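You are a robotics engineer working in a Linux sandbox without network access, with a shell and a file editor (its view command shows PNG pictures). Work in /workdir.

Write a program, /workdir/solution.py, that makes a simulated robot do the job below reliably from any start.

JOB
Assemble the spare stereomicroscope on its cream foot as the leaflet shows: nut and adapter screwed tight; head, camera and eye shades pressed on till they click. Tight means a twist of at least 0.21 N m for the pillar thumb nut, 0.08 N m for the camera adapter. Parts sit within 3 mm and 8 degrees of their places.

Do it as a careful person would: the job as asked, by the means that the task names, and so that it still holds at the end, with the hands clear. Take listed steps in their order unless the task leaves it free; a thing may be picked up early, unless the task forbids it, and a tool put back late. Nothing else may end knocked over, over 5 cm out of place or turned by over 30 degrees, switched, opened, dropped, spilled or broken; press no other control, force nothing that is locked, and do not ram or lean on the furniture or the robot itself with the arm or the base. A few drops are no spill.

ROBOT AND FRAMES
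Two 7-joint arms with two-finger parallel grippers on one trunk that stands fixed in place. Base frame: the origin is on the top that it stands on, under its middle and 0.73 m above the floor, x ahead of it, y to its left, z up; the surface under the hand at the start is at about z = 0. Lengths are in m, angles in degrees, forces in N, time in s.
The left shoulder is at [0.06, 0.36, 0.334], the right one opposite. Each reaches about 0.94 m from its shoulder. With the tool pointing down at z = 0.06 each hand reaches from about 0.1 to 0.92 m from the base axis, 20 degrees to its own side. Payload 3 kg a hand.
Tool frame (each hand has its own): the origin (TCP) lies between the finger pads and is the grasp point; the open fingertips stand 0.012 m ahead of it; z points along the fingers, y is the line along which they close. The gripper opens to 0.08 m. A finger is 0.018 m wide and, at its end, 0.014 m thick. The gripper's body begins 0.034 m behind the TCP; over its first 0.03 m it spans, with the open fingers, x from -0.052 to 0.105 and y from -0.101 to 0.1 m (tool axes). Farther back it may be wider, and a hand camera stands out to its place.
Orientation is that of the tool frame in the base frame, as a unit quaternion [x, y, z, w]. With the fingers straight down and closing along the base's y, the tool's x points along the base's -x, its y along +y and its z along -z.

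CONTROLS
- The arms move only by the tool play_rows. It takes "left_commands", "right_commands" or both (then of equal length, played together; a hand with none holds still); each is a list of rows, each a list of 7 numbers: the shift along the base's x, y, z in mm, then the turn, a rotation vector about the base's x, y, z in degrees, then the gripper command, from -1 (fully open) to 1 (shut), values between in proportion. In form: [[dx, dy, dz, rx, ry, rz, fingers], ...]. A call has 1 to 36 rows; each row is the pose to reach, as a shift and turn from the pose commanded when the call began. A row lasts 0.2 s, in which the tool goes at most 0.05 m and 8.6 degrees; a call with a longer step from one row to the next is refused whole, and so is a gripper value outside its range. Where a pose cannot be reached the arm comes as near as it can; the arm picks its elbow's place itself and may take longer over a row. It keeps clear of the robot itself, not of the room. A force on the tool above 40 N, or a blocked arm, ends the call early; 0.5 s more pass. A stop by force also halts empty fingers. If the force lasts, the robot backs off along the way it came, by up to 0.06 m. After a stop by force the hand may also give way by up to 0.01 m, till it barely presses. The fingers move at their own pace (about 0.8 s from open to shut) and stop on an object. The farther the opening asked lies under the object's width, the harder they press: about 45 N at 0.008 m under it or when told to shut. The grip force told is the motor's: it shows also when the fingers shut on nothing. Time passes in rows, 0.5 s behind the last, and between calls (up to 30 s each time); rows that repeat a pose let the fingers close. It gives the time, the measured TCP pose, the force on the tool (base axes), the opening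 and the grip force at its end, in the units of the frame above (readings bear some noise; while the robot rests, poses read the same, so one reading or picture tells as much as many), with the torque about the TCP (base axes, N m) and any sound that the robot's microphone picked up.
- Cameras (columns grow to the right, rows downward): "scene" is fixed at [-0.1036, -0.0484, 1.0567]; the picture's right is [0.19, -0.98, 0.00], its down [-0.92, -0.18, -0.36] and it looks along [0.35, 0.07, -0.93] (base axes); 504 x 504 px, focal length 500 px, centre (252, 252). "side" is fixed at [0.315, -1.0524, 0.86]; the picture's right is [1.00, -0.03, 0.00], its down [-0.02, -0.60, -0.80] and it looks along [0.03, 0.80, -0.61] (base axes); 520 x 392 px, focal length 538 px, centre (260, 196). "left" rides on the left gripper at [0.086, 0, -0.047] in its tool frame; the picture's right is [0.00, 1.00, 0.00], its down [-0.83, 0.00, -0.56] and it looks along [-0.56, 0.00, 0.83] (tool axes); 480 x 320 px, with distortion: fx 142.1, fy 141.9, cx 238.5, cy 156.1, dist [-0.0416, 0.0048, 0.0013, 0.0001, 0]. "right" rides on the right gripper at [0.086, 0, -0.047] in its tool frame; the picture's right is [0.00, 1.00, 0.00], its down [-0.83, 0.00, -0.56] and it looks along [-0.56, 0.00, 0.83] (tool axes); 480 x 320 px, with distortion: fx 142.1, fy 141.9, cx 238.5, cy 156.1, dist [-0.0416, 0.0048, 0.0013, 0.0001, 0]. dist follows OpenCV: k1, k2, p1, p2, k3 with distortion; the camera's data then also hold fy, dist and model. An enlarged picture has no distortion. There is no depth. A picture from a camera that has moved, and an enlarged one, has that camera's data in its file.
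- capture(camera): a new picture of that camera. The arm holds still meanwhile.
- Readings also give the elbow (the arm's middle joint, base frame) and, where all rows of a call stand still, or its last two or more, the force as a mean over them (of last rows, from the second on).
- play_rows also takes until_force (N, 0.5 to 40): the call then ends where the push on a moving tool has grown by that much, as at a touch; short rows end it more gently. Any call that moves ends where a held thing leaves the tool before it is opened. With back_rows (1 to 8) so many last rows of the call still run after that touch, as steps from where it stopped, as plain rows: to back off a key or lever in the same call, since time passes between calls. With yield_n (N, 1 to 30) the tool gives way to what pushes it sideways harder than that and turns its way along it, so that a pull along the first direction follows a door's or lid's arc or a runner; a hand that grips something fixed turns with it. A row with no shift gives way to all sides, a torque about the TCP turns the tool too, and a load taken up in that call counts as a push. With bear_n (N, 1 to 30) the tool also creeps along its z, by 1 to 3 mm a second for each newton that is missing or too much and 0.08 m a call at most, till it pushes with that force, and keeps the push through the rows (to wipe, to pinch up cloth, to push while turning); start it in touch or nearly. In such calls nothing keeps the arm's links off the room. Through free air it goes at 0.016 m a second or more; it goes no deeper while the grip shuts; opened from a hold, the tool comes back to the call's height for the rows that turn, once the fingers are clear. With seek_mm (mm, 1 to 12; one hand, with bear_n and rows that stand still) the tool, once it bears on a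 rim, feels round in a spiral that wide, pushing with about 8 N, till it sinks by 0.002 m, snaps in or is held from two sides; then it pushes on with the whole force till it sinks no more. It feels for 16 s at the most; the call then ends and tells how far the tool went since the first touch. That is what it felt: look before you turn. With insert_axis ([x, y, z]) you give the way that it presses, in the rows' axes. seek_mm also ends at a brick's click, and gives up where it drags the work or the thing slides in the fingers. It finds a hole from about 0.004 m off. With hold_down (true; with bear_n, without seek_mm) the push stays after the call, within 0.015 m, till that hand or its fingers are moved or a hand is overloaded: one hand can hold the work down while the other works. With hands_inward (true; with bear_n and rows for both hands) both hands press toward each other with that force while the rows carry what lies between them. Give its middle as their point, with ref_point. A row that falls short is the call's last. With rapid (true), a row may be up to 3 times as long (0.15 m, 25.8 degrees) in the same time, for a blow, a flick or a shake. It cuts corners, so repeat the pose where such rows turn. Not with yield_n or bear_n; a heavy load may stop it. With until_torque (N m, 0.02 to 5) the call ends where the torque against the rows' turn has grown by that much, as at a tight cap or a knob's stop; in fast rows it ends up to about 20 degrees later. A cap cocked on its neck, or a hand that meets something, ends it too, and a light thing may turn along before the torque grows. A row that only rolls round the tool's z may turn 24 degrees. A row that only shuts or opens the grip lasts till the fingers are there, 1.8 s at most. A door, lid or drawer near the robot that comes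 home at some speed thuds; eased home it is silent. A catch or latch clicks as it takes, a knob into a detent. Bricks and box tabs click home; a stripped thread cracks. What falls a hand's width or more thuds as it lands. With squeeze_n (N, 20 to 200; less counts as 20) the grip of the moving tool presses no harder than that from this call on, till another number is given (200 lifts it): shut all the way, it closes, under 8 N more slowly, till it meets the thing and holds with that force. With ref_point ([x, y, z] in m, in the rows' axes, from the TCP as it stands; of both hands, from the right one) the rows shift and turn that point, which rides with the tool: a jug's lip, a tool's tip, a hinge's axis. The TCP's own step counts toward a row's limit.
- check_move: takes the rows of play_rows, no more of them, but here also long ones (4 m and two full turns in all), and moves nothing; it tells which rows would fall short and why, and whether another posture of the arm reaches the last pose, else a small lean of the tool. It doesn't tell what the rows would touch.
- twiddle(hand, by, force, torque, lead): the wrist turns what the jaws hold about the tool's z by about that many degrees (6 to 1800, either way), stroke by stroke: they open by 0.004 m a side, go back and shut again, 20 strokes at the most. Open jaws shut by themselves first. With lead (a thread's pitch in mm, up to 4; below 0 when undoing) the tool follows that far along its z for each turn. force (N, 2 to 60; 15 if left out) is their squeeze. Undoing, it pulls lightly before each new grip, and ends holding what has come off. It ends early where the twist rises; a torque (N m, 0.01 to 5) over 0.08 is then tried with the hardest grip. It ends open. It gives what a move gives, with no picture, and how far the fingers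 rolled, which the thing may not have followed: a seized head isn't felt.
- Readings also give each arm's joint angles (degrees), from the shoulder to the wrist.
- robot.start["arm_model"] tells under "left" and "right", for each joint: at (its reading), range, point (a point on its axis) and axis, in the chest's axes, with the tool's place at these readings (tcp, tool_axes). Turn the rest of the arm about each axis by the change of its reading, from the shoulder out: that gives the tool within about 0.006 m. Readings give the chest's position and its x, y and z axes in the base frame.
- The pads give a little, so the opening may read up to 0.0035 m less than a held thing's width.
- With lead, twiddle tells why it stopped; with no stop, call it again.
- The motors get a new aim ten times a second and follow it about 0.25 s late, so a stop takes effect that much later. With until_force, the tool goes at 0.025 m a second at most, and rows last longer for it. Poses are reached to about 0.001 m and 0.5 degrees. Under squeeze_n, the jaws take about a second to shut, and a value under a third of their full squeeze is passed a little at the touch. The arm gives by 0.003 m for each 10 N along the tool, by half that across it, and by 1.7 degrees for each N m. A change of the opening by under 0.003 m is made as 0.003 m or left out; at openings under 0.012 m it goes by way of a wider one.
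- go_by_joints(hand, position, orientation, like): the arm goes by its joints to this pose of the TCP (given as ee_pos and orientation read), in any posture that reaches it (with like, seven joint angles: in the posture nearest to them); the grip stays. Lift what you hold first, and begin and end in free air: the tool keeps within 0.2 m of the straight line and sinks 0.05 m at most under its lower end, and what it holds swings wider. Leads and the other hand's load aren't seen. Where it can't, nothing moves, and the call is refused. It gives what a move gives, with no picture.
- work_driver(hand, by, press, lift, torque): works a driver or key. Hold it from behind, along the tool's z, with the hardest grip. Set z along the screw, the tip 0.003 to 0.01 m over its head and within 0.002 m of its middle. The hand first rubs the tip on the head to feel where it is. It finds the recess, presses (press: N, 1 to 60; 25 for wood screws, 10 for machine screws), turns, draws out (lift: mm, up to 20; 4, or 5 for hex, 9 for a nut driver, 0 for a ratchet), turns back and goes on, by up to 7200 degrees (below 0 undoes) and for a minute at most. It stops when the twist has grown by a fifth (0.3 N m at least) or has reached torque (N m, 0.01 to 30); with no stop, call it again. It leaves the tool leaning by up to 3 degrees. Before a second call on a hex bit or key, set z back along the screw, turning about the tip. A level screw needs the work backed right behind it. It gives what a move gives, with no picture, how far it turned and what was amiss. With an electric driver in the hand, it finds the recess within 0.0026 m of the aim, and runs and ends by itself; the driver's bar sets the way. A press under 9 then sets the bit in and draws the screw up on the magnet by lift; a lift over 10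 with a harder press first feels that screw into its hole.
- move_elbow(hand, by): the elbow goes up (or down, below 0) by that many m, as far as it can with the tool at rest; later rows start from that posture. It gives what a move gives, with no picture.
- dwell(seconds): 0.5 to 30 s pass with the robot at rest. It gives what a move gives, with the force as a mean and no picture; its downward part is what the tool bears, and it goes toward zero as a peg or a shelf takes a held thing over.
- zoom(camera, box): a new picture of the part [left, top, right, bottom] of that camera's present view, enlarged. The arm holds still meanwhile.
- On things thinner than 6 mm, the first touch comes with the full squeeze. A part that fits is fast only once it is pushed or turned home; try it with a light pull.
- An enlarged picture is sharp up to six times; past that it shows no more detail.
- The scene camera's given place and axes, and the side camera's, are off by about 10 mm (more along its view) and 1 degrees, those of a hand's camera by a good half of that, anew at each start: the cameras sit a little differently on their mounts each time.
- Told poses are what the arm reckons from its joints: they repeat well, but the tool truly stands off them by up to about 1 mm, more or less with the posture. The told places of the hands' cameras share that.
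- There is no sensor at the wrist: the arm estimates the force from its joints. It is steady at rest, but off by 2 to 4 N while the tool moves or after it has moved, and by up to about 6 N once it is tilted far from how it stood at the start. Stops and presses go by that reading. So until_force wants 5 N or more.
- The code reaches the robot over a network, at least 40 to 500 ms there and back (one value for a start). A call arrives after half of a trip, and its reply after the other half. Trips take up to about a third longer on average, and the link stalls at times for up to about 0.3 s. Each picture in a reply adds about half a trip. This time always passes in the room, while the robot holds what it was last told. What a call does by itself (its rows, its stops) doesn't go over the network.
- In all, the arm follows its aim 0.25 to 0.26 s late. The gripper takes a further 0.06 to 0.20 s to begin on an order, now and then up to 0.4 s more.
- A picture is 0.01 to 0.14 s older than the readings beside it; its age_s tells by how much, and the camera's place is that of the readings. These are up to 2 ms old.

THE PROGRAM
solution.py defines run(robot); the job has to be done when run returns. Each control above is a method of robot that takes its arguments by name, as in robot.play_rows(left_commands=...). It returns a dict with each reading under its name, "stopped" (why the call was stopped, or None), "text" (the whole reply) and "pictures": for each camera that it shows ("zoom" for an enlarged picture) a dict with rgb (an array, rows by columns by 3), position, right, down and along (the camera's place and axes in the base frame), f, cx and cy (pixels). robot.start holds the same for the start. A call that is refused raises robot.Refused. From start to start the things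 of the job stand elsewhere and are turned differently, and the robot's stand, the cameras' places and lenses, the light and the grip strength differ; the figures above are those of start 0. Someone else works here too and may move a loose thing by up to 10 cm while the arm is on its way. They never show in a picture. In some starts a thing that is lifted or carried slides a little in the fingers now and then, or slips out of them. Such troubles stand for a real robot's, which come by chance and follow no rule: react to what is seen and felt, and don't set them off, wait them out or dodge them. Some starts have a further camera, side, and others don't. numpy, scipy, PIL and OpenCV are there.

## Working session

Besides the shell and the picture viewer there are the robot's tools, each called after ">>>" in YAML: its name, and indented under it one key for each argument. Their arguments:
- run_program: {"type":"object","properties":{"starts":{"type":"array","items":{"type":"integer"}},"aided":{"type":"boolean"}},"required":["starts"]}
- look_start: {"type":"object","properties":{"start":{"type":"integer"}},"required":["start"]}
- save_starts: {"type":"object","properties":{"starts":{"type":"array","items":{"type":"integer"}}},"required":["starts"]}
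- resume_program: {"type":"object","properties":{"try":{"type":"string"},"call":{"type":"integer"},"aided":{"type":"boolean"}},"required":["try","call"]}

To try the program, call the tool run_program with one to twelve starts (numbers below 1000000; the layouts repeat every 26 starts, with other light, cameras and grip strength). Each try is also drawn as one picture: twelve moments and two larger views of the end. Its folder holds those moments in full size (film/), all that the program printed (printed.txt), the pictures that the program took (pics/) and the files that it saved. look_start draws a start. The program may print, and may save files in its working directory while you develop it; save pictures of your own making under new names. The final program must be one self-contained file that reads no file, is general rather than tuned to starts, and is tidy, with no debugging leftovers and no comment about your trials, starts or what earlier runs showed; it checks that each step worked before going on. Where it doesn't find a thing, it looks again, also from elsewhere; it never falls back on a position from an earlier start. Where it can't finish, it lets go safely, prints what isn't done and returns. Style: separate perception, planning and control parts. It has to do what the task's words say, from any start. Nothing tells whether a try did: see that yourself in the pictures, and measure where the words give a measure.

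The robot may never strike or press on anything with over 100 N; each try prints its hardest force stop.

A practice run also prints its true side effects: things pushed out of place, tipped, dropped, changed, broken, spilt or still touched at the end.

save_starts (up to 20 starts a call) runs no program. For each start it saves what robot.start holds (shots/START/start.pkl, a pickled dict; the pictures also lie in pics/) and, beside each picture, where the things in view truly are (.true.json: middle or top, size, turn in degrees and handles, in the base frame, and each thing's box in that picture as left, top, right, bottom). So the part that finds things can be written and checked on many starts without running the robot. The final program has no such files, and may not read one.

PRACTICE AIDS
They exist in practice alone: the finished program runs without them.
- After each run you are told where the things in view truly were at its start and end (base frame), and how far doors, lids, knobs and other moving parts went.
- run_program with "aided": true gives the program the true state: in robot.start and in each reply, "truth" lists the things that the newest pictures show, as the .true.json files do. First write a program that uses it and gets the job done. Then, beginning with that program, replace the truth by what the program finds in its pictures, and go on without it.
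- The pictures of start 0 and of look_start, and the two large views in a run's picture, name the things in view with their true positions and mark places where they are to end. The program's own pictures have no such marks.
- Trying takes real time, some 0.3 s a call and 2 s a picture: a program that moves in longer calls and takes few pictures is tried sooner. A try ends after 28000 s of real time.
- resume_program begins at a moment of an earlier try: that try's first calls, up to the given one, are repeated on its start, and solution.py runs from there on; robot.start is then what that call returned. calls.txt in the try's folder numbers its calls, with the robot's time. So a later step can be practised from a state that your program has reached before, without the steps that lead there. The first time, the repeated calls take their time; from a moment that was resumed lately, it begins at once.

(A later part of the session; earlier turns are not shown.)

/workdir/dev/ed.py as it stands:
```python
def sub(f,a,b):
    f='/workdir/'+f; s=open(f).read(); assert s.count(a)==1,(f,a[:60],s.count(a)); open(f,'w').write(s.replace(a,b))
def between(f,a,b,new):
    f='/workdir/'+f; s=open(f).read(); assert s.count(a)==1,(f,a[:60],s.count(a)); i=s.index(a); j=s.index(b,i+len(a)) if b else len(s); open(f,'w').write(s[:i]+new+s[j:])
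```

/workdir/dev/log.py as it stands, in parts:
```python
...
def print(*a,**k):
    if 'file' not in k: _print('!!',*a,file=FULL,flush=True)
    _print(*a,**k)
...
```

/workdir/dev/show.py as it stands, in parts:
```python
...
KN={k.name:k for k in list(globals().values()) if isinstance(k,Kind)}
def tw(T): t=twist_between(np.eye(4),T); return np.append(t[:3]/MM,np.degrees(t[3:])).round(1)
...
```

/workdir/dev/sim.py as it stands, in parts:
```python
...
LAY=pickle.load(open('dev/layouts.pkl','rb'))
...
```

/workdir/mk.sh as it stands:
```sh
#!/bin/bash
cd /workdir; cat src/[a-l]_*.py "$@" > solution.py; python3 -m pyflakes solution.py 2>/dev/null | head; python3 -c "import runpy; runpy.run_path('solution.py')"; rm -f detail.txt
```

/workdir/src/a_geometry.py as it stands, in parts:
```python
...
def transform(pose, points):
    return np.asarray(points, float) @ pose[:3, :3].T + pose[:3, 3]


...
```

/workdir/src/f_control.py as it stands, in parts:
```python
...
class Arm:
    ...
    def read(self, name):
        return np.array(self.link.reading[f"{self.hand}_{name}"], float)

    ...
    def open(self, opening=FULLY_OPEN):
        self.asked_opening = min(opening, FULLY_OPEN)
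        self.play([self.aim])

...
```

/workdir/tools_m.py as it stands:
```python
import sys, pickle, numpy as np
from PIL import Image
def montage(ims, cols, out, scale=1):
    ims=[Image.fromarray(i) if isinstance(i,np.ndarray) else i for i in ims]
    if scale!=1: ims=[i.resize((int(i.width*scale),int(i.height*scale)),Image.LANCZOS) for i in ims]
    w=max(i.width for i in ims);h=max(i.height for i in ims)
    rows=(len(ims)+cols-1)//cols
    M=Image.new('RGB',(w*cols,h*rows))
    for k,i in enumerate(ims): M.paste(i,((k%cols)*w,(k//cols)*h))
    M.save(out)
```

```bash
cd /workdir && cat src/l_job.py; cat dev/sim.py; cat dev/sim_all.sh
```

```text
# ======================================================================================
# The job
# ======================================================================================

class Job:
    ATTEMPTS = 12
    AWKWARD = 11        # the cost of a transfer from which it is worth making way for a better one

    def __init__(self, robot):
        self.bench = Bench()
        self.mover = Mover(Link(robot), self.bench)
        self.observer = Observer(self.mover)
        self.surveyor = Surveyor(self.mover, self.observer)
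        self.handler = Handler(self.mover, self.observer)
        self.troubles, self.attempted, self.relayed = [], None, []

    def penalty(self, hand, grip):
        """What speaks against a hand and a grip from the troubles of the present step."""
        surplus = sum(1 if hand == other else -1 for other, _ in self.troubles)
        return 3 * max(surplus, 0) + 3 * sum(grip is used for _, used in self.troubles)

    def holder(self):
        return next((hand for hand, load in self.mover.loads.items() if load), None)

    def plan_fetch(self, part, step, *without):
        """The best transfer of a part to its seat, or None. A part to be pressed has to be held near its axis."""
        perched, choices = part is self.bench.perched, part.kind.grips
        source = replace(seat_dock(step, part.pose), depth=0.0) if perched else table_dock(part)
        if part.toppled and not perched:
            choices = choices + [grip for grip in spare_grips(part.kind)
                                 if step.action != "press" or np.hypot(*grip.tool[:2, 3]) < 0.016]
        return best_transfer(self.mover.planners(part, *without), choices, source,
                             [seat_dock(step, self.bench.seat(step))], self.penalty)

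    def plan_relay(self, part, *without):
        """The best transfer of a part to a roomy spot, the right way up or else as near to that as can be; or None."""
        kind, source, planners = part.kind, table_dock(part), self.mover.planners(part, *without)
        spots, spare = free_spots(self.bench), [grip for grip in spare_grips(kind) if source.over_table(grip).any()]
        for rest in [kind.usual_rest] + [rest for rest in kind.rests[1:] if rest[2, 2] > part.pose[2, 2] - 0.1]:
            best = None
            for targets in spot_docks(spots, kind, rest):
                transfer = best_transfer(planners, kind.grips + spare, source, targets, self.penalty)
                if transfer and (not best or transfer.cost < best.cost - 2):
                    best = transfer
                if best and best.cost < self.AWKWARD:
                    break
            if best:
                return best
        return None

    def redirect(self, hand, docks):
        """Plans anew where a hand takes its load, as it holds it now. Tells whether one of the docks will do."""
        load, planner = self.mover.loads[hand], self.mover.planner(hand)
        grip = Grip(inverse(load.in_tool), load.grip.width, 0.0)
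        place = next(filter(None, (best_approach(planner, grip, dock) for dock in docks)), None)
        load.place = place or load.place
        return bool(place)

    def put_down(self, hand):
        kind, spots = self.mover.loads[hand].part.kind, free_spots(self.bench)
        places = (dock for rest in kind.rests for docks in spot_docks(spots, kind, rest) for dock in docks)
        if not self.redirect(hand, places):
            raise Trouble(f"there is no place to put the {kind.name} down")
        self.handler.set_down(hand)

    def next_move(self, part, step, *without):
        """The transfer that best takes a part toward its seat, straight or by way of the table, and the whole cost."""
        straight = self.plan_fetch(part, step, *without)
        options = [(straight.cost if straight else np.inf, straight)]
        relay = options[0][0] > self.AWKWARD and self.plan_relay(part, *without)
        if relay:
            after = self.plan_fetch(Part(part.kind, relay.place.landing), step, part, *without)
            if after or part.toppled:
                options.append((relay.cost + (after.cost if after else 25) + 15 * self.relayed.count(part), relay))
        return min(options, key=lambda option: option[0])

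    def in_the_way(self, part, step, limit):
        """The loose parts without which a part would get toward its seat for less than `limit`, the worst first."""
        others = [other for other in self.bench.loose if other is not part]
        cost, transfer = self.next_move(part, step, *others)
        if cost >= limit:
            return []
        hindrances = {}
        for other in others:
            planner = self.mover.planner(transfer.hand, part, *(rest for rest in others if rest is not other))
            hindered = best_transfer({transfer.hand: planner}, [transfer.grip], transfer.pick.dock, [transfer.place.dock],
                                     self.penalty)
            hindrances[other] = hindered.cost - transfer.cost if hindered else np.inf
        return sorted((other for other in others if hindrances[other] > 2), key=hindrances.get, reverse=True)

    def choose(self, step):
        """The part to move next for this step, and its transfer if it has one."""
        self.bench.reseat()
        parts = [self.bench.perched] if self.bench.perched else [p for p in self.bench.loose if p.kind is step.kind]
        cost, transfer, part = min(((*self.next_move(part, step), part) for part in sorted(parts, key=lambda p: p.toppled)),
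                                   key=lambda option: option[0])
        for hindered in parts if cost > self.AWKWARD + 4 else ():
            for other in self.in_the_way(hindered, step, cost - 8):
                relay = self.relayed.count(other) < 2 and self.plan_relay(other)
                if relay and relay.cost < cost - 4:
                    return other, relay
        return part, transfer

    def push_clear(self, part):
        """Shoves a part to where it can be taken. One that is out of reach for that too is looked for anew."""
        if part is self.bench.perched:
            raise Trouble(f"no hand can take the {part.kind.name} on its seat")
        shove = best_shove(self.mover.planners(), self.mover.planners(part), self.bench, part)
        if not shove:
            self.bench.forget(part)
            raise Surprise(f"no hand can bring the {part.kind.name} to its seat")
        self.handler.shove(shove, part)

    def fetch(self, step):
        """Takes a part for this step with a hand that can bring it to its seat, after any moves that this needs."""
        if step.kind in self.surveyor.missing() and not any(part.kind is step.kind for part in self.bench.loose):
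            self.surveyor.review(step.kind)
        for _ in range(8):
            part, transfer = self.choose(step)
            if not transfer:
                self.push_clear(part)
                continue
            self.attempted = transfer.hand, transfer.grip
            self.handler.pick(transfer, part, step)
            if transfer.place.dock.fall is None:
                return
            self.relayed.append(part)
            self.handler.set_down(transfer.hand)
        raise Trouble(f"the {step.kind.name} gets no nearer to its seat")

    def steady_head(self, offset, step=None):
        """Takes the head from its side and sets it right, so that the other hand has room for a step's screwing."""
        options = steadying_options(self.mover.planners(), self.bench.find(HEAD))
        for _, hand, grip, approach in sorted(options, key=lambda option: option[0] + self.penalty(*option[1:3])):
            planner = self.mover.planner(other_hand(hand), self.bench.perched, other_posture=approach.inner)
            if step is None or best_turning(planner, step, self.bench.perched):
                self.attempted = hand, grip
                return self.handler.steady_head(hand, grip, approach, offset)
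        raise Trouble("no hand can steady the head")

    def tighten(self, step):
        """Screws the perched part down. Returns the hand that did it."""
        if step.parent is HEAD:
            self.steady_head(turn(z=self.bench.head_turn), step)
        part, grip = self.bench.perched, SCREWING_GRIPS[step.kind]
        options = [(approach.cost + self.penalty(hand, grip), hand, approach)
                   for hand, planner in self.mover.planners(part).items()
                   for approach in [best_turning(planner, step, part)] if approach]
        if not options:
            raise Trouble(f"no hand can turn the {step.kind.name}")
        _, hand, approach = min(options, key=lambda option: option[0])
        if not self.handler.screw(hand, approach, step):
            self.handler.inspect(hand, step)
            raise Trouble(f"the {step.kind.name} turns without getting tight")
        return hand

    def place(self, step):
        """Puts this step's part on its parent. Returns the hand that did it."""
        if not self.holder():
            self.fetch(step)
        hand = self.holder()
        self.handler.mount(hand, step)
        return hand

    def attempt(self, step):
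        if step.action == "press":
            self.place(step)
            return
        if step.action != "screw":
            hand = self.place(step)
        else:
            if not self.bench.perched:
                self.handler.inspect(self.place(step), step)
            hand = self.tighten(step)
        offset = self.handler.inspect(hand, step)
        askew = abs(wrap(heading(offset), step.kind.period)) if step.kind.period else 0
        if offset[2, 3] > 2.8 * MM or max(angle_between(offset[:3, 2], UP), askew) > 6:
            raise Trouble(f"the {step.kind.name} sits {offset[2, 3] / MM:.0f} mm high and {askew:.0f} degrees off")

    def free_hands(self):
        """Gets the hands out of their docks. Returns the hand, if any, that left its load in its dock."""
        emptied = None
        for hand, arm in self.mover.arms.items():
            load, docked = self.mover.loads[hand], self.mover.exits[hand] is not None
            if hand != self.mover.steadying:
                self.mover.withdraw(hand)
            if load and not arm.grasps(load.grip.width):
                self.mover.loads[hand], emptied = None, hand if docked else None
        self.handler.free_head()
        return emptied

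    def over_seat(self, hand, step):
        aside = (inverse(self.bench.seat(step)) @ self.mover.arms[hand].pose)[:2, 3]
        return np.linalg.norm(aside) < step.kind.radius + 0.02

    def recover(self, step, trouble):
        """Finds out how things stand after a trouble. A part that would not go in twice is put down for a new grip."""
        emptied = self.free_hands()
        if emptied and self.over_seat(emptied, step):
            with suppress(Surprise):
                self.handler.inspect(emptied, step)
        if isinstance(trouble, Surprise):
            self.surveyor.review(step.kind)
        hand = self.holder()
        if hand:
            load = self.mover.loads[hand]
            load.failures += 1
            if load.failures > 1 or load.part.kind is not step.kind or not self.redirect(
                    hand, [seat_dock(step, self.bench.seat(step))]):
                self.put_down(hand)

    def prepare(self):
        self.mover.lift_hands()
        for _ in range(3):
            try:
                return self.surveyor.explore()
            except Trouble as trouble:
                print(f"Looking over the bench: {trouble}")
        raise Trouble("the bench could not be surveyed")

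    def do(self, step):
        self.troubles, self.attempted, self.relayed, last = [], None, [], None
        for _ in range(self.ATTEMPTS):
            try:
                if last:
                    self.recover(step, last)
                self.attempt(step)
            except Trouble as trouble:
                print(f"{step.kind.name}: {trouble}")
                self.troubles += [self.attempted] if self.attempted else []
                self.attempted, last = None, trouble
            else:
                self.bench.fitted.append(Part(step.kind, self.bench.seat(step)))
                self.bench.perched = None
                return
        raise Trouble(f"the {step.kind.name} could not be fitted")

    def centre_head(self):
        """Looks whether the pressing has pushed or turned the head aside in its loose fit, and sets it right."""
        for attempt in range(4):
            offset, head = self.observer.head_offset(), self.bench.find(HEAD)
            carried = self.bench.fitted[self.bench.fitted.index(head):]
            centres = transform(inverse(head.pose), [part.centre for part in carried])
            miss = np.linalg.norm(transform(offset, centres) - centres, axis=1).max() / MM
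            if miss < (2, 2, 2.5, 3)[attempt]:
                return
            if attempt < 3:
                with suppress(Trouble):
                    self.steady_head(offset)
                self.free_hands()
        raise Trouble(f"the head stays {miss:.0f} mm beside its place")

    def let_go(self):
        """Puts down what is still held and takes both arms away, as far as that can be done safely."""
        with suppress(Trouble):
            self.free_hands()
            if self.holder():
                self.put_down(self.holder())
        for hand in HANDS:
            with suppress(Trouble):
                self.mover.park(hand)

    def run(self):
        try:
            self.prepare()
            for step in LEAFLET:
                self.do(step)
            self.centre_head()
            print("The microscope is assembled.")
        except Trouble as trouble:
            left = [step.kind.name for step in LEAFLET[max(len(self.bench.fitted) - 1, 0):]]
            print(f"Stopped: {trouble}. Not fitted: {', '.join(left) or 'nothing'}.")
        self.let_go()


def run(robot):
    Job(robot).run()
# kinematic dry run of the whole job with perfect knowledge
exec(open('/workdir/dev/show.py').read().split("if __name__")[0])
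import time,traceback
LAY=pickle.load(open('dev/layouts.pkl','rb'))
class Mock:
    class Refused(Exception): pass
    def __init__(s,i):
        s.start=pickle.load(open(f'/workdir/shots/{i%13}/start.pkl','rb')); s.s=dict(s.start,stopped=None); s.k={h:Kinematics(h,s.start) for h in HANDS}; s.resets=0; s.rows=0; s.width=.03
        for h in HANDS: s.setq(h,PARKED)
        s.start.update(s.s)
    def setq(s,h,q):
        T=s.k[h].tool(np.array(q)); s.s=dict(s.s); s.s[h+'_joint angles']=list(q); s.s[h+'_ee_pos']=list(T[:3,3]); s.s[h+'_orientation']=list(Rotation.from_matrix(T[:3,:3]).as_quat()); return s.s
    def go_by_joints(s,hand,position,orientation,like):
        s.resets+=1; T=shift(*position); T[:3,:3]=Rotation.from_quat(orientation).as_matrix(); return dict(s.setq(hand,s.k[hand].track(np.array(like)[None],T)[0][0]))
    def play_rows(s,left_commands=None,right_commands=None,**kw):
        for h,rows in(('left',left_commands),('right',right_commands)):
            if rows:
                q=np.array(s.s[h+'_joint angles'])[None]; T0=s.k[h].tool(q[0]); s.rows+=len(rows)
                for r in rows:
                    T=turn(*r[3:6])@T0; T[:3,3]=T0[:3,3]+np.array(r[:3])/1000; q,_=s.k[h].track(q,T)
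                    if s.k[h].slack(q[0])<0: print('    LIMIT',h,q[0].round()); return dict(s.s,stopped='limit')
                s.setq(h,q[0]); s.s[h+'_width']=.04*(1-rows[-1][6]) or s.width
        return dict(s.s)
    def twiddle(s,**kw): return dict(s.s,stopped='torque asked for',**{'fingers rolled':100})
Observer.look=Observer.find_load=lambda *a:None
for m in('find_loose','find_assembly','find_seat'): setattr(Observer,m,lambda *a:None)
def fos(s,v,step):
    b=s.bench
    if not b.perched: b.perched=Part(step.kind,b.seat(step)@mm(z=step.stop*(step.action=='screw')))
Observer.find_on_seat=fos
_screw=Handler.screw
def screw(s,h,a,step): r=_screw(s,h,a,step); s.bench.perched.pose=s.bench.seat(step); return r
Handler.screw=screw
_grasp=Handler.grasp
def grasp(s,hand,grip,name): s.link.robot.width=grip.width; _grasp(s,hand,grip,name)
Handler.grasp=grasp
Handler.press=lambda *a:None
_ins=Handler.insert
Handler.insert=lambda s,h,step: s.mover.arms[h].touch(s.aim_at_seat(h,step,step.stop),7,.002)
OUT=[]
_pick=Handler.pick
def pick(s,T,part,step):
    OUT.append(f"{part.kind.name[:5]}{T.hand[0].upper()}{T.cost:.0f}"+('r' if T.place.dock.pose[2,3]<.1 and np.linalg.norm(T.place.dock.pose[:2,3]-s.bench.foot.pose[:2,3])>.08 else '')); ORIG[part.kind]=ORIG.get(part.kind,[])+[Part(part.kind,part.pose.copy())]; LAST[0]=part
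    if VERB: print('  pick',part.kind.name,T.hand,(part.centre*1000).round(),'grip',tw(T.grip.tool@FINGERS_DOWN),'cost %.1f %.1f %.1f'%(T.cost,T.pick.cost,T.place.cost),T.pick.posture.round(),T.place.posture.round())
    _pick(s,T,part,step)
Handler.pick=pick
ORIG={}; LAST=[None]; VERB=os.environ.get('V')
def search(s,kind):
    if kind in s.missing(): s.bench.loose.append(LAST[0])
Surveyor.review=search
_st=Handler.steady_head
def st(s,h,g,a,o): OUT.append(f"HOLD{h[0].upper()}{a.cost:.0f}/{g.tool[0,3]*1000:.0f}/{angle_between(g.tool[:3,2],-UP):.0f}"); _st(s,h,g,a,o)
Handler.steady_head=st
Observer.examine=lambda *a:None
_sh=Handler.shove
def sh(s,v,part): OUT.append(f'SHOVE{v.hand[0]}{v.approach.cost:.0f}'); _sh(s,v,part)
Handler.shove=sh
def make(n):
    L=LAY[n%26]; j=Job(Mock(n)); b=j.bench; b.room=walls(*L['top']); j.surveyor.top=L['top']; b.fixtures.append(Part(EASEL,L['easel'])); b.fitted=[Part(FOOT,L['foot'].copy())]; b.loose=[Part(KN[k],p.copy()) for k,p in L['loose']]
    return j
def assembled(n,count):
    j=make(n); b=j.bench
    for st_ in LEAFLET[:count]:
        b.loose.remove(next(p for p in b.loose if p.kind is st_.kind)); b.fitted.append(Part(st_.kind,b.seat(st_)))
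    return j
if __name__=='__main__' and len(sys.argv)>1:
  for n in map(int,sys.argv[1:]):
    j=make(n); OUT.clear(); t=time.time(); Job.ATTEMPTS=3
    for step in LEAFLET:
        try: j.do(step)
        except Trouble as e:
            OUT.append('FAIL:'+step.kind.name); b=j.bench
            for h in HANDS: j.mover.loads[h]=None; j.mover.exits[h]=None; j.mover.link.reading=j.mover.link.robot.setq(h,PARKED); j.mover.arms[h].aim=j.mover.arms[h].pose
            j.mover.steadying=None
            if step.kind not in j.surveyor.missing() and not b.perched: b.loose.remove(next(p for p in b.loose if p.kind is step.kind))
            b.perched=None; b.fitted.append(Part(step.kind,b.seat(step)))
    print(n,' '.join(OUT),'resets',j.mover.link.robot.resets,'rows',j.mover.link.robot.rows,round(time.time()-t),'s',flush=True)
cd /workdir; export OMP_NUM_THREADS=1 OPENBLAS_NUM_THREADS=1; (python3 dev/sim.py ${1:-0 1 2 3 4 5 6} > /tmp/a.txt 2>&1 &  python3 dev/sim.py ${2:-7 8 9 10 11 12} > /tmp/b.txt 2>&1; wait); cat /tmp/a.txt /tmp/b.txt | uniq | cut -c1-260
```

```bash
cd /workdir && cat ed.py && cat dev/log.py | head -80 && cat dev/few.py && sed -n 1,140p src/c_vision.py
```

```text
cat: ed.py: No such file or directory
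```

```bash
cd /workdir && sed -n 140,310p src/c_vision.py; cat dev/mc.py; cat dev/s.sh dev/d.sh
```

```text
        seen = self.unhidden(solids, pose, points)
        points, tangents = points[seen], tangents[seen]
        pixels = self.project(transform(pose, points))
        along = unit(self.project(transform(pose, points + 0.1 * MM * tangents)) - pixels)
        return points, pixels, along[:, ::-1] * (1, -1)

    def nearest_edges(self, pixels, normals, reach):
        """How far along each normal the likeliest edge lies, and how plain it is."""
        offsets = np.arange(-reach - 1, reach + 1.1, 0.5)
        tangents = normals[:, ::-1] * (1, -1)
        probes = (pixels[:, None, None] + offsets[:, None, None] * normals[:, None, None]
                  + np.array([-2, 0, 2])[:, None] * tangents[:, None, None])
        across, down = (lookup(slope, probes).mean(axis=2) for slope in self.slopes)
        slope, sideways = (np.linalg.norm(across * v[:, None, :1] + down * v[:, None, 1:], axis=2)
                           for v in (normals, tangents))
        before, middle, after = slope[:, :-2], slope[:, 1:-1], slope[:, 2:]
        plain = self.clarity(np.maximum(middle - 1.5 * sideways[:, 1:-1], 0)) * ((middle > before) & (middle >= after))
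        pick = np.arange(len(pixels)), (plain * middle ** 0.3 * np.exp(-(offsets[1:-1] / reach) ** 2)).argmax(axis=1)
        bend = np.minimum(before[pick] - 2 * middle[pick] + after[pick], -1e-6)
        return offsets[1:-1][pick[1]] + np.clip(0.25 * (before[pick] - after[pick]) / bend, -0.5, 0.5), plain[pick]


def camera_matrix(picture):
    return np.array([[picture["f"], 0, picture["cx"] - 0.5], [0, picture["f"], picture["cy"] - 0.5], [0, 0, 1]])


def stitched(pictures, low, high):
    """Joins pictures taken from one place into one that looks straight down, a pixel to each mm of the table."""
    x, y, z = pictures[0]["position"]
    size = tuple(int(side / MM) for side in np.subtract(high, low)[::-1])
    whole = dict(position=(x, y, z), right=(0, -1, 0), down=(-1, 0, 0), along=(0, 0, -1),
                 f=z / MM, cx=(high[1] - y) / MM, cy=(high[0] - x) / MM)
    rays = camera_pose(whole)[:3, :3] @ np.linalg.inv(camera_matrix(whole))
    total = np.zeros(size[::-1] + (4,), np.float32)
    for picture in pictures:
        rgb = picture["rgb"].astype(np.float32)
        weight = np.outer(*(np.hanning(side) + 0.01 for side in rgb.shape[:2])).astype(np.float32)[..., None]
        warp = camera_matrix(picture) @ camera_pose(picture)[:3, :3].T @ rays
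        total += cv2.warpPerspective(np.dstack([rgb * weight, weight]), warp, size,
                                     flags=cv2.INTER_LINEAR | cv2.WARP_INVERSE_MAP)
    weight = total[..., 3:]
    return dict(whole, rgb=(total[..., :3] / np.maximum(weight, 1e-6)).astype(np.uint8),
                known=(weight[..., 0] > 5e-5).astype(np.uint8))


@dataclass
class Fit:
    pose: np.ndarray
    support: float = 0.0                # the share of the visible edges that the pictures bear out
    information: np.ndarray = None      # inverse covariance of a shift (m) and turn (radians) in the part frame
    count: int = 0                      # of the points tried on those edges

    @property
    def evidence(self):
        """Rates fits of different shapes: an edge that is seen counts far more than one that is not."""
        return self.count * (self.support - 0.2)


def nudged(pose, twist):
    return pose @ shift(*twist[:3]) @ turn(*np.degrees(twist[3:]))


def twist_between(start, end):
    change = inverse(start) @ end
    return np.append(change[:3, 3], np.radians(rotation_between(np.eye(4), change)))


def search(view, solids, poses, reach, axes=((1, 0, 0), (0, 1, 0))):
    """The pose that best lines up with the edges, among these poses shifted by up to `reach` along two axes."""
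    best = Fit(poses[0], -1.0)
    for pose in poses:
        points, pixels, normals = view.outline(solids, pose, spacing=10)
        if len(points) < 8:
            continue
        every = len(points) // 160 + 1
        points, pixels, normals = transform(pose, points[::every]), pixels[::every], normals[::every]
        pixel = view.pixel_size(points.mean(axis=0))
        spread = int(np.clip(reach / pixel / 30, 1, 4))
        count = int(min(reach / pixel / spread / 1.5, 30)) + 1
        steps = np.linspace(-reach, reach, 2 * count + 1)
        shifts = np.stack(np.meshgrid(steps, steps), axis=-1).reshape(-1, 2)
        flow = np.array([view.project(points + MM * np.array(axis)) - pixels for axis in axes]) / MM
        places = (pixels + (shifts @ flow.reshape(2, -1)).reshape(len(shifts), -1, 2)).astype(int)
        places = np.clip(places, 0, view.size - 1)
        bins = np.round(np.arctan2(normals[:, 1], normals[:, 0]) / np.pi * View.DIRECTIONS).astype(int)
        scores = view.edge_map(spread)[bins % View.DIRECTIONS, places[..., 1], places[..., 0]].mean(axis=1)
        if scores.max() > best.support:
            best = Fit(shift(*shifts[scores.argmax()] @ np.array(axes)) @ pose, float(scores.max()))
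    return best


def refine(views, solids, pose, doubt, prior=None, reaches=(5, 4, 3, 2, 1.5, 1.5)):
    """Pulls a part's edges onto those in the views.

    `doubt` tells how far the pose may differ from `prior`: along the part's axes in mm, about them in degrees.
    """
    prior = pose if prior is None else prior
    stiffness = np.diag(1 / np.append(np.multiply(doubt[:3], MM), np.radians(doubt[3:])) ** 2)
    fit = Fit(pose, 0.0, stiffness)
    for reach in reaches:
        rows, misses, plain = [], [], []
        for view in views:
            points, pixels, normals = view.outline(solids, fit.pose)
            if len(points) < 8:
                continue
            offsets, clarity = view.nearest_edges(pixels, normals, reach)
            flow = np.array([view.project(transform(fit.pose, points + 0.1 * MM * axis)) - pixels for axis in np.eye(3)])
            lever = np.einsum("anp,np->na", flow, normals) / (0.1 * MM)
            rows.append(np.hstack([lever, np.cross(points, lever)]))
            misses.append(offsets)
            plain.append(clarity)
        if not rows:
            return Fit(fit.pose, 0.0, stiffness)
        rows, misses, plain = np.concatenate(rows), np.concatenate(misses), np.concatenate(plain)
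        step, pull = np.zeros(6), stiffness @ twist_between(fit.pose, prior)
        for _ in range(4):
            weights = 0.5 * plain / (1 + ((misses - rows @ step) / (0.35 * reach)) ** 2) ** 2
            information = (rows.T * weights) @ rows
            step = np.linalg.solve(information + stiffness, (rows.T * weights) @ misses + pull)
        support = float(np.mean(plain * (np.abs(misses - rows @ step) < 1.0)))
        fit = Fit(nudged(fit.pose, step), support, information, len(misses))
    return fit


def relocate(views, part, doubt, frame=None, reach=0.0, swings=(0,), axes=((1, 0, 0), (0, 1, 0))):
    """Finds a part near where it was thought to be. Its freedom is told along and about the axes of `frame`:
    `doubt` as for refine, and a search by `reach` along two axes and by `swings` about the third."""
    frame = shift(*part.centre) if frame is None else frame
    relative = inverse(frame) @ part.pose
    solids, start = placed(part.kind.solids, relative), frame
    if reach:
        poses = [frame @ turn(*swing * np.cross(*axes)) for swing in swings]
        start = search(views[-1], solids, poses, reach, np.array(axes) @ frame[:3, :3].T).pose
    fit = refine(views, solids, start, doubt)
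    return replace(fit, pose=fit.pose @ relative)


def convincing(support, colour_match):
    return (support - 0.2) * (colour_match + 0.15) > 0.04


def identify(views, kind, spot, reach):
    """The pose of a part that rests or leans on the table, on any of its sides, within reach of a spot; or None.
    Views from postures far apart agree only roughly, so each may place the part for itself."""
    def judged(pose):
        pose = shift(z=-transform(pose, kind.hull)[:, 2].min()) @ pose
        fits = [relocate([view], Part(kind, pose), (3, 3, 0.2, 0.1, 0.1, 4), None, 5 * MM) for view in views]
        matches = [view.colour_match(Part(kind, fit.pose)) for fit, view in zip(fits, views)]
        return (np.dot([fit.evidence for fit in fits], matches),
                nudged(pose, np.median([twist_between(pose, fit.pose) for fit in fits], axis=0)),
                convincing(np.mean([fit.support for fit in fits]) - 0.05, np.mean(matches)))

    options = []
    for rest in kind.rests:
        period = kind.period if abs(rest[2, 2]) > 0.99 else 360
        poses = [shift(*spot) @ turn(z=angle) @ rest for angle in np.arange(0, period or 1, 10)]
        for view, sector in itertools.product(views[:2], np.array_split(poses, len(poses) // 13 + 1)):
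            options.append(judged(search(view, kind.solids, sector, reach).pose))
    resting = leaning = max(options, key=lambda option: option[0])
    for step in (10, 7, 4, 2):
        pivot = shift(*transform(leaning[1], kind.centre))
        tilts = [pivot @ turn(step * np.cos(angle), step * np.sin(angle)) @ inverse(pivot)
                 for angle in np.arange(6) * np.pi / 3]
        leaning = max([leaning] + [judged(tilt @ leaning[1]) for tilt in tilts], key=lambda option: option[0])
    _, pose, sure = leaning if leaning[0] > 1.25 * resting[0] else resting
    return pose if sure else None


# Monte Carlo: a part lies in a random rest near where it started (or anywhere); can the job go on?
import sys; A=sys.argv[1:]; sys.argv=sys.argv[:1]
exec(open('/workdir/dev/sim.py').read())
def case(seed):
    R=np.random.default_rng(seed); n=R.integers(13); i=R.integers(18); step=LEAFLET[i]; j=assembled(n,i); b=j.bench
    part=next(p for p in b.loose if p.kind is step.kind); home=part.centre[:2]; k=step.kind
    O=Obstacles(b.blocks(part)); far=R.random()<.3; ri=R.integers(len(k.rests))
    while True:
        spot=b.foot.pose[:2,3]+R.normal(0,.16,2) if far else home+R.normal(0,.03,2)
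        pose=shift(*spot)@turn(z=R.uniform(0,360))@k.rests[ri]
        if spot[0]>-.03 and O.clearance(transform(pose,np.vstack([k.hull,k.skin[0]])),0.)>.001: break
    part.pose=pose
    for p in b.loose:
        if p is not part and p.kind is k: other=p
    return j,step,part,n,i,ri,far
def _sd(s,hand):
    _setdown(s,hand)
if __name__=='__main__':
  Job.ATTEMPTS=2
  for seed in (range(int(A[0]),int(A[1])) if len(A)==2 else map(int,A[1:])):
    j,step,part,n,i,ri,far=case(seed); OUT.clear(); t=time.time(); c=(part.centre*1000).round()
    twins=[p for p in j.bench.loose if p.kind is step.kind and p is not part]
    for p in twins: j.bench.loose.remove(p)
    sys.stdout=open('/dev/null','w')
    try: j.do(step); ok='ok'
    except Trouble as e: ok='FAIL'
    sys.stdout=sys.__stdout__
    print(seed,ok,n,step.kind.name,'rest',ri,'far' if far else '',c,' '.join(OUT),round(time.time()-t),'s',flush=True)
#!/bin/bash
# s.sh run : short digest of a run's log
for f in /workdir/runs/$(printf %03d $1)_start*/detail.txt; do echo $f; awk '/^== step/{s=$3} {print s":"$0}' $f | grep -a ":!!\|^:cal.*False\|follow True\|HEAD OFF\|set down\|seek\|EXAM\|FORCE\|ROUTE.*False\|would meet" | grep -av "calls \|# .*play_rows *{'the" | sed -E 's/ +/ /g; s/the commanded pose is now the measured one//; s/was held up: stopped in row . \((left|right) hand\)//' | cut -c1-${W:-110}; 
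awk '/^== step/{s=$3} /bears_out/{n=NF; if($(n-2)<0.35||$n<0.3) printf "[%s %s %s %s] ",s,$1,$(n-2),$n} END{print ""}' $f; done
#!/bin/bash
# d.sh run start firststep laststep [exclude regex]
f=/workdir/runs/$(printf %03d $1)_start$2/detail.txt; awk -v a="$3" -v b="$4" '/^== step/{s=$3} s>=a && s<=b' $f | grep -v "^      # [0-9]* [a-z_]*  {'stops so far[^}]*}$" | grep -v "${5:-NOTHING}" | sed -E 's/ +/ /g' | cut -c1-${W:-150}
```

```bash
cd /workdir && find . -name "ed.py" | head; cat $(find . -name "ed.py" | head -1); cat dev/log.py; cat dev/few.py; cat dev/only_survey.py; cat dev/find_all.sh; ls runs | tail -8
```

```text
./dev/ed.py
def sub(f,a,b):
    f='/workdir/'+f; s=open(f).read(); assert s.count(a)==1,(f,a[:60],s.count(a)); open(f,'w').write(s.replace(a,b))
def between(f,a,b,new):
    f='/workdir/'+f; s=open(f).read(); assert s.count(a)==1,(f,a[:60],s.count(a)); i=s.index(a); j=s.index(b,i+len(a)) if b else len(s); open(f,'w').write(s[:i]+new+s[j:])


# ---- development logging ----
import pickle,time,sys,traceback
np.set_printoptions(suppress=True,linewidth=220,precision=2)
def tw(T): t=twist_between(np.eye(4),T); return np.append(t[:3]/MM,np.degrees(t[3:])).round(1)
LOG=[]; NC=[0]; FULL=open('detail.txt','w'); SHEETS=[]; JOB=[None]
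def say(*a): print(*a,file=FULL,flush=True)
_print=print
def print(*a,**k):
    if 'file' not in k: _print('!!',*a,file=FULL,flush=True)
    _print(*a,**k)
_vi=View.__init__
def _init(s,picture,pose,cover=(),wood=None):
    _vi(s,picture,pose,cover,wood); s.id=len(LOG)
    LOG.append(dict(tag=f'{len(LOG)}',jpg=cv2.imencode('.png',picture['rgb'])[1],f=s.focal,cx=s.centre[0],cy=s.centre[1],pose=pose,items={},wood=wood,known=picture.get('known'),call=NC[0],fits=[]))
View.__init__=_init
_rel=relocate
def relocate(views,part,doubt,frame=None,reach=0.0,swings=(0,),axes=((1,0,0),(0,1,0))):
    f=_rel(views,part,doubt,frame,reach,swings,axes); who=sys._getframe(1).f_code.co_name
    if who=='<genexpr>': who='find_load'
    if who not in('sharpen','identify','judged','<listcomp>') and (who!='confirms' or f.support<.3):
        fr=shift(*part.centre) if frame is None else frame
        say(f'    v{views[-1].id}',who,part.kind.name,tw(inverse(fr)@f.pose@inverse(part.pose)@fr),round(f.support,2),'col %.2f'%views[-1].colour_match(part) if who=='bears_out' else '')
        e=LOG[views[-1].id]; e['fits'].append((who,part.kind.name,part.pose.copy(),f.pose.copy(),f.support,frame))
        if part.kind.name!='assembly': e['items'][part.kind.name]=f.pose
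    return f
_call=Link.call
def call(s,name,**kw):
    NC[0]+=1
    try: r=_call(s,name,**kw)
    except Trouble as t: say('      #',NC[0],t); raise
    TRUTH[0]=(lambda t: t.get('things') if isinstance(t,dict) else t)(r.get('truth')) or TRUTH[0]
    std=('stops so far','head pan, tilt','arm_model','stopped','text','t','pictures','truth','halt')
    ex={k:v for k,v in r.items() if k not in std and not any(k.endswith(e) for e in('ee_pos','orientation','wrist_force','wrist_torque','width','gripper_force','joint angles','elbow','chest position','chest axes',"tool's z of",'of its own','mean force','pressing with')) and not k.startswith('stopped in')}
    st=r.get('stopped') or ''
    if 'changed by as much' in st: st=''
    if ex or st: say('      #',NC[0],name,st[:160],ex)
    return r
Link.call=call
def wrap_method(cls,name,before=None,after=None):
    orig=getattr(cls,name)
    def f(s,*a,**k):
        if before: before(s,*a,**k)
        r=orig(s,*a,**k)
        if after: after(s,r,*a,**k)
        return r
    setattr(cls,name,f)
CUR=[None]
def where(arm):
    j=JOB[0]; load=j.mover.loads[arm.hand]
    if load and CUR[0] and j.mover.exits[arm.hand] is not None: return tw(inverse(j.bench.seat(CUR[0])@load.place.turn)@arm.pose@load.in_tool)
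    return ''
wrap_method(Arm,'feel',after=lambda s,r,pose,force,*a: say('    feel',NC[0],force,'HALT' if r['halt'] else 'free',where(s) if len(where(s)) else tw(inverse(pose)@s.pose),s.force))
wrap_method(Arm,'seek',after=lambda s,r,*a: say('    seek',NC[0],where(s),s.force))
wrap_method(Arm,'twiddle',before=lambda s,*a: TW.append((s.aim,s.link.reading['t'])),after=lambda s,r,*a: say('    stroke',tw(inverse(TW[-1][0])@s.pose),round(s.opening*1000,1),s.posture.round(),round(s.link.reading['t']-TW[-1][1]))); TW=[]
wrap_method(Arm,'close',after=lambda s,r: say('    closed',NC[0],round(s.opening*1000,1),s.read('gripper_force')))
def start_step(s,step):
    CUR[0]=step; say('== step',LEAFLET.index(step),step.kind.name,'call',NC[0],'t',s.mover.link.reading['t'],'foot',tw(s.bench.foot.pose)[[0,1,5]],'head',round(s.bench.head_turn,1))
wrap_method(Job,'do',before=start_step)
wrap_method(Handler,'pick',before=lambda s,T,part,step: say('  pick',T.hand,(part.centre*1000).round(),'up %.2f'%part.pose[2,2],'grip',tw(T.grip.tool@FINGERS_DOWN),'cost %.1f %.1f %.1f'%(T.cost,T.pick.cost,T.place.cost),T.pick.posture.round(),T.place.posture.round()))
wrap_method(Handler,'steady_head',before=lambda s,h,g,a,o: say('  steady',h,tw(g.tool@FINGERS_DOWN),round(a.cost,1),a.posture.round()))
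wrap_method(Handler,'screw',before=lambda s,h,a,*r: say('  screw',h,round(a.cost,1),a.posture.round()))
wrap_method(Handler,'set_down',before=lambda s,h: say('  set down',h,tw(s.mover.loads[h].place.dock.pose)))
wrap_method(Observer,'find_on_seat',after=lambda s,r,view,step: say('  ON SEAT',step.kind.name,tw(inverse(s.bench.seat(step))@s.bench.perched.pose)))
wrap_method(HandCamera,'calibrate',after=lambda s,r,S,foot: len(S)>4 and say('  miss',len(S),round(r*1000,1)))
wrap_method(Surveyor,'follow_microscope',after=lambda s,r,*a: say('follow',r,tw(s.bench.foot.pose)))
wrap_method(Observer,'head_offset',after=lambda s,r: say('HEAD OFFSET',tw(r)))
wrap_method(Surveyor,'calibrate',after=lambda s,r,h: say('cal',h,r,tw(s.cameras[h].correction),tw(s.bench.foot.pose)))
def loose(s,r,*a): say('loose',len(s.bench.loose),[(p.kind.name,*(p.centre[:2]*1000).round().astype(int).tolist()) for p in s.bench.loose if not a or p.pose[2,2]<.9],'missing',[k.name for k in s.missing()],'top',s.top.ravel(),'easel',[tw(p.pose)[[0,1,5]] for p in s.bench.fixtures[1:]])
wrap_method(Surveyor,'explore',after=loose); wrap_method(Surveyor,'update',after=loose)
wrap_method(HandCamera,'zoom',before=lambda s,b: np.linalg.norm(s.arm.force)>9 and say('  FORCE',s.arm.hand,s.arm.force,s.arm.posture.round()))
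wrap_method(Mover,'route',after=lambda s,r,h,q: (not r or np.abs(s.arms[h].posture-q).max()>6) and say('  ROUTE',h,r,s.arms[h].posture.round(),q.round()))
wrap_method(Handler,'shove',before=lambda s,v,p: say('  SHOVE',p.kind.name,v.hand,round(v.approach.cost,1),tw(v.path[0]@FINGERS_DOWN),(v.path[-1][:3,3]*1000).round(),v.approach.posture.round()))
def loadlog(s,r,h):
    load=s.mover.loads[h]; arm=s.mover.arms[h]; k=load.part.kind; c=transform(arm.pose@load.in_tool,k.centre); LOG[-1]['items'][k.name]=s.cameras[h].tool_in(type('V',(),dict(pose=LOG[-1]['pose'])))@load.in_tool
    T=[t for t in (TRUTH[0] or []) if k.name in t.get('name','')]; err=''
    if T: err=min(((np.array(t['centre'])-c)@arm.pose[:3,:3]*1000 for t in T),key=np.linalg.norm).round(1)
    say('  LOAD',len(LOG)-1,k.name,tw(load.in_tool@inverse(load.as_gripped)),'truth-est',err)
wrap_method(Observer,'find_load',after=loadlog); TRUTH=[None]
_id=identify; EXAMS=[]
def identify(views,kind,spot,reach):
    p=_id(views,kind,spot,reach); say('  EXAM',kind.name,[v.id for v in views],*(['NONE',spot] if p is None else ['up',p[2,:3].round(2),(transform(p,kind.centre)*1000).round()]))
    for v in views if p is not None else (): LOG[v.id]['items'][kind.name]=p
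    EXAMS.append(dict(kind=kind.name,ids=[v.id for v in views],covers=[[(s.paint,s.profile/MM,s.core/MM,s.at) for s in v.cover] for v in views],spot=spot,pose=p)); pickle.dump(EXAMS,open('exams.pkl','wb'))
    return p
def run(robot):
    j=JOB[0]=Job(robot); t=time.process_time()
    try: j.run()
    except Exception: print(traceback.format_exc()[-1500:])
    finally:
        pickle.dump(LOG,open('log.pkl','wb')); b=j.bench
        pickle.dump(dict(fitted=[(p.kind.name,p.pose) for p in b.fitted],loose=[(p.kind.name,p.pose) for p in b.loose],fixtures=[(p.kind.name,p.pose) for p in b.fixtures],top=j.surveyor.top,cor={h:c.correction for h,c in j.observer.cameras.items()}),open('state.pkl','wb'))
        print('calls',NC[0],'t',j.mover.link.reading['t'],'cpu',round(time.process_time()-t))
Job.ATTEMPTS=3

def _only(s):
    s.prepare()
    for offset in OTHER_PLACES[1:]:
        views=s.surveyor.overviews(s.surveyor.scan(offset=offset)); say('scan',offset,[v.id for v in views])
Job.run=_only
cd /workdir; export OMP_NUM_THREADS=1 OPENBLAS_NUM_THREADS=1; (python3 dev/t_find.py 0 1 2 3 4 5 6 > /tmp/a.txt 2>&1 &  python3 dev/t_find.py 7 8 9 10 11 12 > /tmp/b.txt 2>&1; wait); cat /tmp/a.txt /tmp/b.txt | cut -c1-260
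051_start34
052_start13
052_start14
052_start15
052_start16
053_start14
054_start14
055_start14
```

```bash
cd /workdir && ./mk.sh && cat dev/show.py | head -20 && cat > t_x.py <<'E'
import sys; sys.argv=sys.argv[:1]
exec(open('/workdir/dev/sim.py').read())
for n,L in LAY.items():
    P=np.array([transform(p,KN[k].centre)[:2] for k,p in L['loose']])
    print(n,tw(L['foot'])[[0,1,5]],P.min(0).round(2),P.max(0).round(2),L['top'].ravel().round(2),'nearbase',np.sort(np.minimum(np.linalg.norm(P-(.06,.36),axis=1),np.linalg.norm(P-(.06,-.36),axis=1)))[:2].round(3))
E
OMP_NUM_THREADS=1 python3 t_x.py
```

```text
import sys,os,pickle,glob; sys.path.insert(0,'/workdir'); os.chdir('/workdir')
from tools_m import montage, Image
for f in sorted(glob.glob('src/[a-l]_*.py')): exec(open(f).read())
np.set_printoptions(suppress=True,linewidth=220,precision=2)
KN={k.name:k for k in list(globals().values()) if isinstance(k,Kind)}
def tw(T): t=twist_between(np.eye(4),T); return np.append(t[:3]/MM,np.degrees(t[3:])).round(1)
def overlay(e,scale=1,gain=1.3,label=True):
    v=View(e,e['pose']); im=cv2.resize(np.clip(255*(e['rgb']/255*gain)**.75,0,255).astype('u1'),None,fx=scale,fy=scale,interpolation=cv2.INTER_CUBIC)
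    parts=[Part(KN[n],p) for n,p in dict(e['items']).items()]
    for p in parts:
        v.cover=[s for o in parts if o is not p for s in o.solids]
        for u,w in (v.outline(p.kind.solids,p.pose,9)[1].reshape(-1,2)*scale).astype(int): im[w:w+2,u:u+2]=(255,0,0)
    if label: cv2.putText(im,e['tag'],(4,14),0,.5,(255,255,0),1)
    return im
def load(run): return pickle.load(open(glob.glob(f'runs/{int(run):03d}_*')[0]+'/log.pkl','rb'))
if __name__=='__main__' and len(sys.argv)>2:
    L=load(sys.argv[1]); tags=sys.argv[2].split(',')
    sel=[dict(e,tag=f"{i} {e['tag']}") for i,e in enumerate(L) if e['tag'] in tags or tags==['all'] or str(i) in tags]
    sel=eval('sel['+(sys.argv[3] if len(sys.argv)>3 else ':')+']'); cols=int(sys.argv[4]) if len(sys.argv)>4 else 4; sc=float(sys.argv[5]) if len(sys.argv)>5 else 1
    print(len(L),len(sel)); montage([overlay(e,sc) for e in sel[:24]],cols,'m.png')
0 [370.   78.1 -73.7] [ 0.12 -0.37] [0.55 0.48] [-0.06 -0.62  0.73  0.64] nearbase [0.17 0.2 ]
1 [377.6 -18.5 -89.4] [ 0.13 -0.47] [0.51 0.41] [-0.05 -0.61  0.73  0.59] nearbase [0.14 0.17]
2 [373.2 145.5 -87.5] [ 0.13 -0.25] [0.62 0.53] [-0.05 -0.61  0.73  0.74] nearbase [0.16 0.2 ]
3 [338.3  71.9 -95.8] [ 0.09 -0.4 ] [0.52 0.49] [-0.05 -0.61  0.73  0.64] nearbase [0.12 0.16]
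4 [270.2 -23.   97.3] [ 0.06 -0.44] [0.51 0.35] [-0.05 -0.62  0.73  0.54] nearbase [0.13 0.14]
5 [339.2  39.9 -90. ] [ 0.01 -0.32] [0.56 0.31] [-0.05 -0.62  0.73  0.64] nearbase [0.14 0.16]
6 [343.   55.6 -95.5] [ 0.05 -0.4 ] [0.5  0.38] [-0.05 -0.62  0.73  0.64] nearbase [0.15 0.16]
7 [383.4 157.2 -87.9] [ 0.06 -0.3 ] [0.53 0.53] [-0.05 -0.62  0.73  0.74] nearbase [0.12 0.13]
8 [360.5   9.7 -90.7] [ 0.04 -0.27] [0.53 0.42] [-0.05 -0.62  0.73  0.64] nearbase [0.16 0.23]
9 [375.2 -85.6 -96.6] [ 0.1  -0.44] [0.54 0.39] [-0.06 -0.61  0.73  0.54] nearbase [0.14 0.15]
10 [294.7 -71.9 -89.3] [ 0.11 -0.38] [0.52 0.31] [-0.05 -0.62  0.73  0.54] nearbase [0.15 0.16]
11 [326.8 -59.8 -93.1] [ 0.08 -0.51] [0.46 0.36] [-0.05 -0.61  0.73  0.54] nearbase [0.13 0.16]
12 [372.6 127.9 -84.3] [ 0.07 -0.28] [0.54 0.59] [-0.06 -0.61  0.73  0.74] nearbase [0.17 0.17]
14 [317.  203.7  88.3] [ 0.03 -0.19] [0.52 0.62] [-0.08 -0.61  0.68  0.79] nearbase [0.12 0.13]
```

```bash
cd /workdir && sed -n 1,139p src/c_vision.py
```

```text
# ======================================================================================
# Perception: fitting solids to the edges in a picture
# ======================================================================================

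def camera_pose(picture):
    pose = shift(*picture["position"])
    pose[:3, :3] = Rotation.from_matrix(np.array([picture["right"], picture["down"], picture["along"]]).T).as_matrix()
    return pose


def lookup(image, pixels):
    """Interpolates an image at an array of (column, row) places; 0 outside it."""
    grid = np.asarray(pixels, np.float32).reshape(len(pixels), -1, 2) - 0.5
    return cv2.remap(image, grid, None, cv2.INTER_LINEAR).reshape(np.shape(pixels)[:-1] + image.shape[2:])


class View:
    """An undistorted picture with the camera's pose. `cover` lists solids, in the base frame, that hide things.

    A stitched picture may have gaps: its "known" mask tells which pixels hold something.
    """
    DIRECTIONS = 8

    def __init__(self, picture, pose, cover=(), wood=None):
        self.pose, self.cover, self.wood = pose, list(cover), wood
        self.focal, self.centre = picture["f"], np.array([picture["cx"], picture["cy"]])
        self.rgb = cv2.GaussianBlur(picture["rgb"].astype(np.float32), (0, 0), 0.8)
        self.size = np.array(self.rgb.shape[1::-1])
        known = picture.get("known", np.ones(self.rgb.shape[:2], np.uint8))
        self.known = cv2.erode(known, np.ones((9, 9), np.uint8), borderValue=0) > 0
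        self.slopes = [cv2.Sobel(self.rgb, -1, *order, scale=1 / 8) * self.known[..., None] for order in ((1, 0), (0, 1))]
        grain = np.median(np.sqrt((self.slopes[0] ** 2 + self.slopes[1] ** 2).sum(axis=2))[self.known])
        self.faint = 1.5 * grain + 1.0
        self.edge_maps = {}

    @property
    def eye(self):
        return self.pose[:3, 3]

    def behind(self, solids):
        """The same view with more cover."""
        twin = copy.copy(self)
        twin.cover = self.cover + list(solids)
        return twin

    def project(self, points):
        local = transform(inverse(self.pose), points)
        return self.centre + self.focal * local[..., :2] / np.maximum(local[..., 2:], 1e-3)

    def shows(self, pixels):
        places = np.clip(pixels, 0, self.size - 1).astype(int)
        return self.known[places[..., 1], places[..., 0]]

    def on_level(self, pixels, height=0.0):
        """Where the rays through these pixels meet a level plane."""
        flat = (np.asarray(pixels, float) - self.centre) / self.focal
        rays = np.concatenate([flat, np.ones_like(flat[..., :1])], axis=-1) @ self.pose[:3, :3].T
        return self.eye + rays * (height - self.eye[2]) / np.minimum(rays[..., 2:], -1e-3)

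    def pixel_size(self, point):
        return transform(inverse(self.pose), point)[2] / self.focal

    def clarity(self, slope):
        """From 0 for no edge to 1 for a plain one."""
        return slope ** 2 / (slope ** 2 + self.faint ** 2)

    def edge_map(self, spread):
        """For each direction, how plain an edge that runs across it is within `spread` pixels of each pixel."""
        if spread not in self.edge_maps:
            across, down = self.slopes
            xx, xy, yy = ((a * b).sum(axis=2) for a, b in ((across, across), (across, down), (down, down)))
            xx, xy, yy = (cv2.GaussianBlur(term, (0, 0), 0.8) for term in (xx, xy, yy))
            slope = np.sqrt(np.hypot(xx - yy, 2 * xy))
            plain = self.clarity(slope / 2) * (slope >= 0.6 * cv2.dilate(slope, np.ones((5, 5), np.uint8)))
            doubled = np.arctan2(2 * xy, xx - yy)
            disc = cv2.getStructuringElement(cv2.MORPH_ELLIPSE, (2 * spread + 1,) * 2)
            maps = [plain * np.maximum(np.cos(doubled - 2 * np.pi * k / self.DIRECTIONS), 0) ** 3
                    for k in range(self.DIRECTIONS)]
            self.edge_maps[spread] = np.array([cv2.GaussianBlur(cv2.dilate(m, disc), (0, 0), spread / 2 + 0.5)
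                                               for m in maps])
        return self.edge_maps[spread]

    def colouring(self, paints):
        """For each of the paints, how well each pixel matches it, from 0 to 1."""
        red, green, blue = np.moveaxis(np.log(self.rgb + 8) - self.wood, -1, 0)
        level = (red + green + blue) / 3
        return np.array([np.clip(np.minimum(level - least, greatest - level) / 0.3 + 0.5, 0, 1)
                         / (1 + (np.hypot(red - green - redness, blue - green - blueness) / stray) ** 4)
                         for redness, blueness, stray, least, greatest in paints.values()], np.float32)

    @cached_property
    def foreground(self):
        """How unlike both the wood and the mat each pixel is. Where those two meet counts as ground."""
        grounds = self.colouring(GROUNDS)
        seam = np.minimum(*(cv2.dilate(ground, np.ones((7, 7), np.uint8)) for ground in grounds[:2]))
        return 1 - np.maximum(grounds.max(axis=0), seam)

    @cached_property
    def paint_maps(self):
        return self.colouring(PAINTS) * self.foreground

    def open_pixels(self):
        """Which pixels hold something other than the cover."""
        mask = self.known.astype(np.uint8)
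        for solid in self.cover:
            corners = solid.corners(10 * MM)
            corners[:, 2] = np.minimum(corners[:, 2], self.eye[2] - 0.02)
            cv2.fillConvexPoly(mask, cv2.convexHull(self.project(corners).astype(np.int32)), 0)
        return mask > 0

    def patches(self, kind, pose):
        """Points on the faces that a part turns to the camera (base frame), and their paints."""
        points, paints = kind.skin
        points = transform(pose, points)
        order = np.argsort(np.linalg.norm(points - self.eye, axis=1))
        cell = 1.9 * kind.grain / self.pixel_size(transform(pose, kind.centre))
        nearest = order[np.unique(self.project(points[order]) // cell @ (1, 1000), return_index=True)[1]]
        return points[nearest], paints[nearest]

    def colour_match(self, part):
        """How well the visible faces of a part match its paints, from 0 to 1."""
        points, paints = self.patches(part.kind, part.pose)
        seen = self.unhidden([], np.eye(4), points)
        columns, rows = self.project(points[seen]).astype(int).T
        return self.paint_maps[paints[seen], rows, columns].sum() / max(len(rows), 1)

    def unhidden(self, solids, pose, points):
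        """Which of a part's points (part frame) are in the picture and not hidden."""
        seen = self.shows(self.project(transform(pose, points)))
        eye = transform(inverse(pose), self.eye)
        for solid in list(solids) + placed(self.cover, inverse(pose)):
            seen[seen] = ~solid.hides(points[seen], eye)
        return seen

    def outline(self, solids, pose, spacing=7):
        """The visible edge points of a part (part frame), with their pixels and the edges' normals there."""
        eye = transform(inverse(pose), self.eye)
        step = spacing * self.pixel_size(transform(pose @ solids[0].at, (0, 0, solids[0].top)))
        points, tangents = (np.concatenate(group) for group in zip(*(s.edges(eye, abs(step)) for s in solids)))
```

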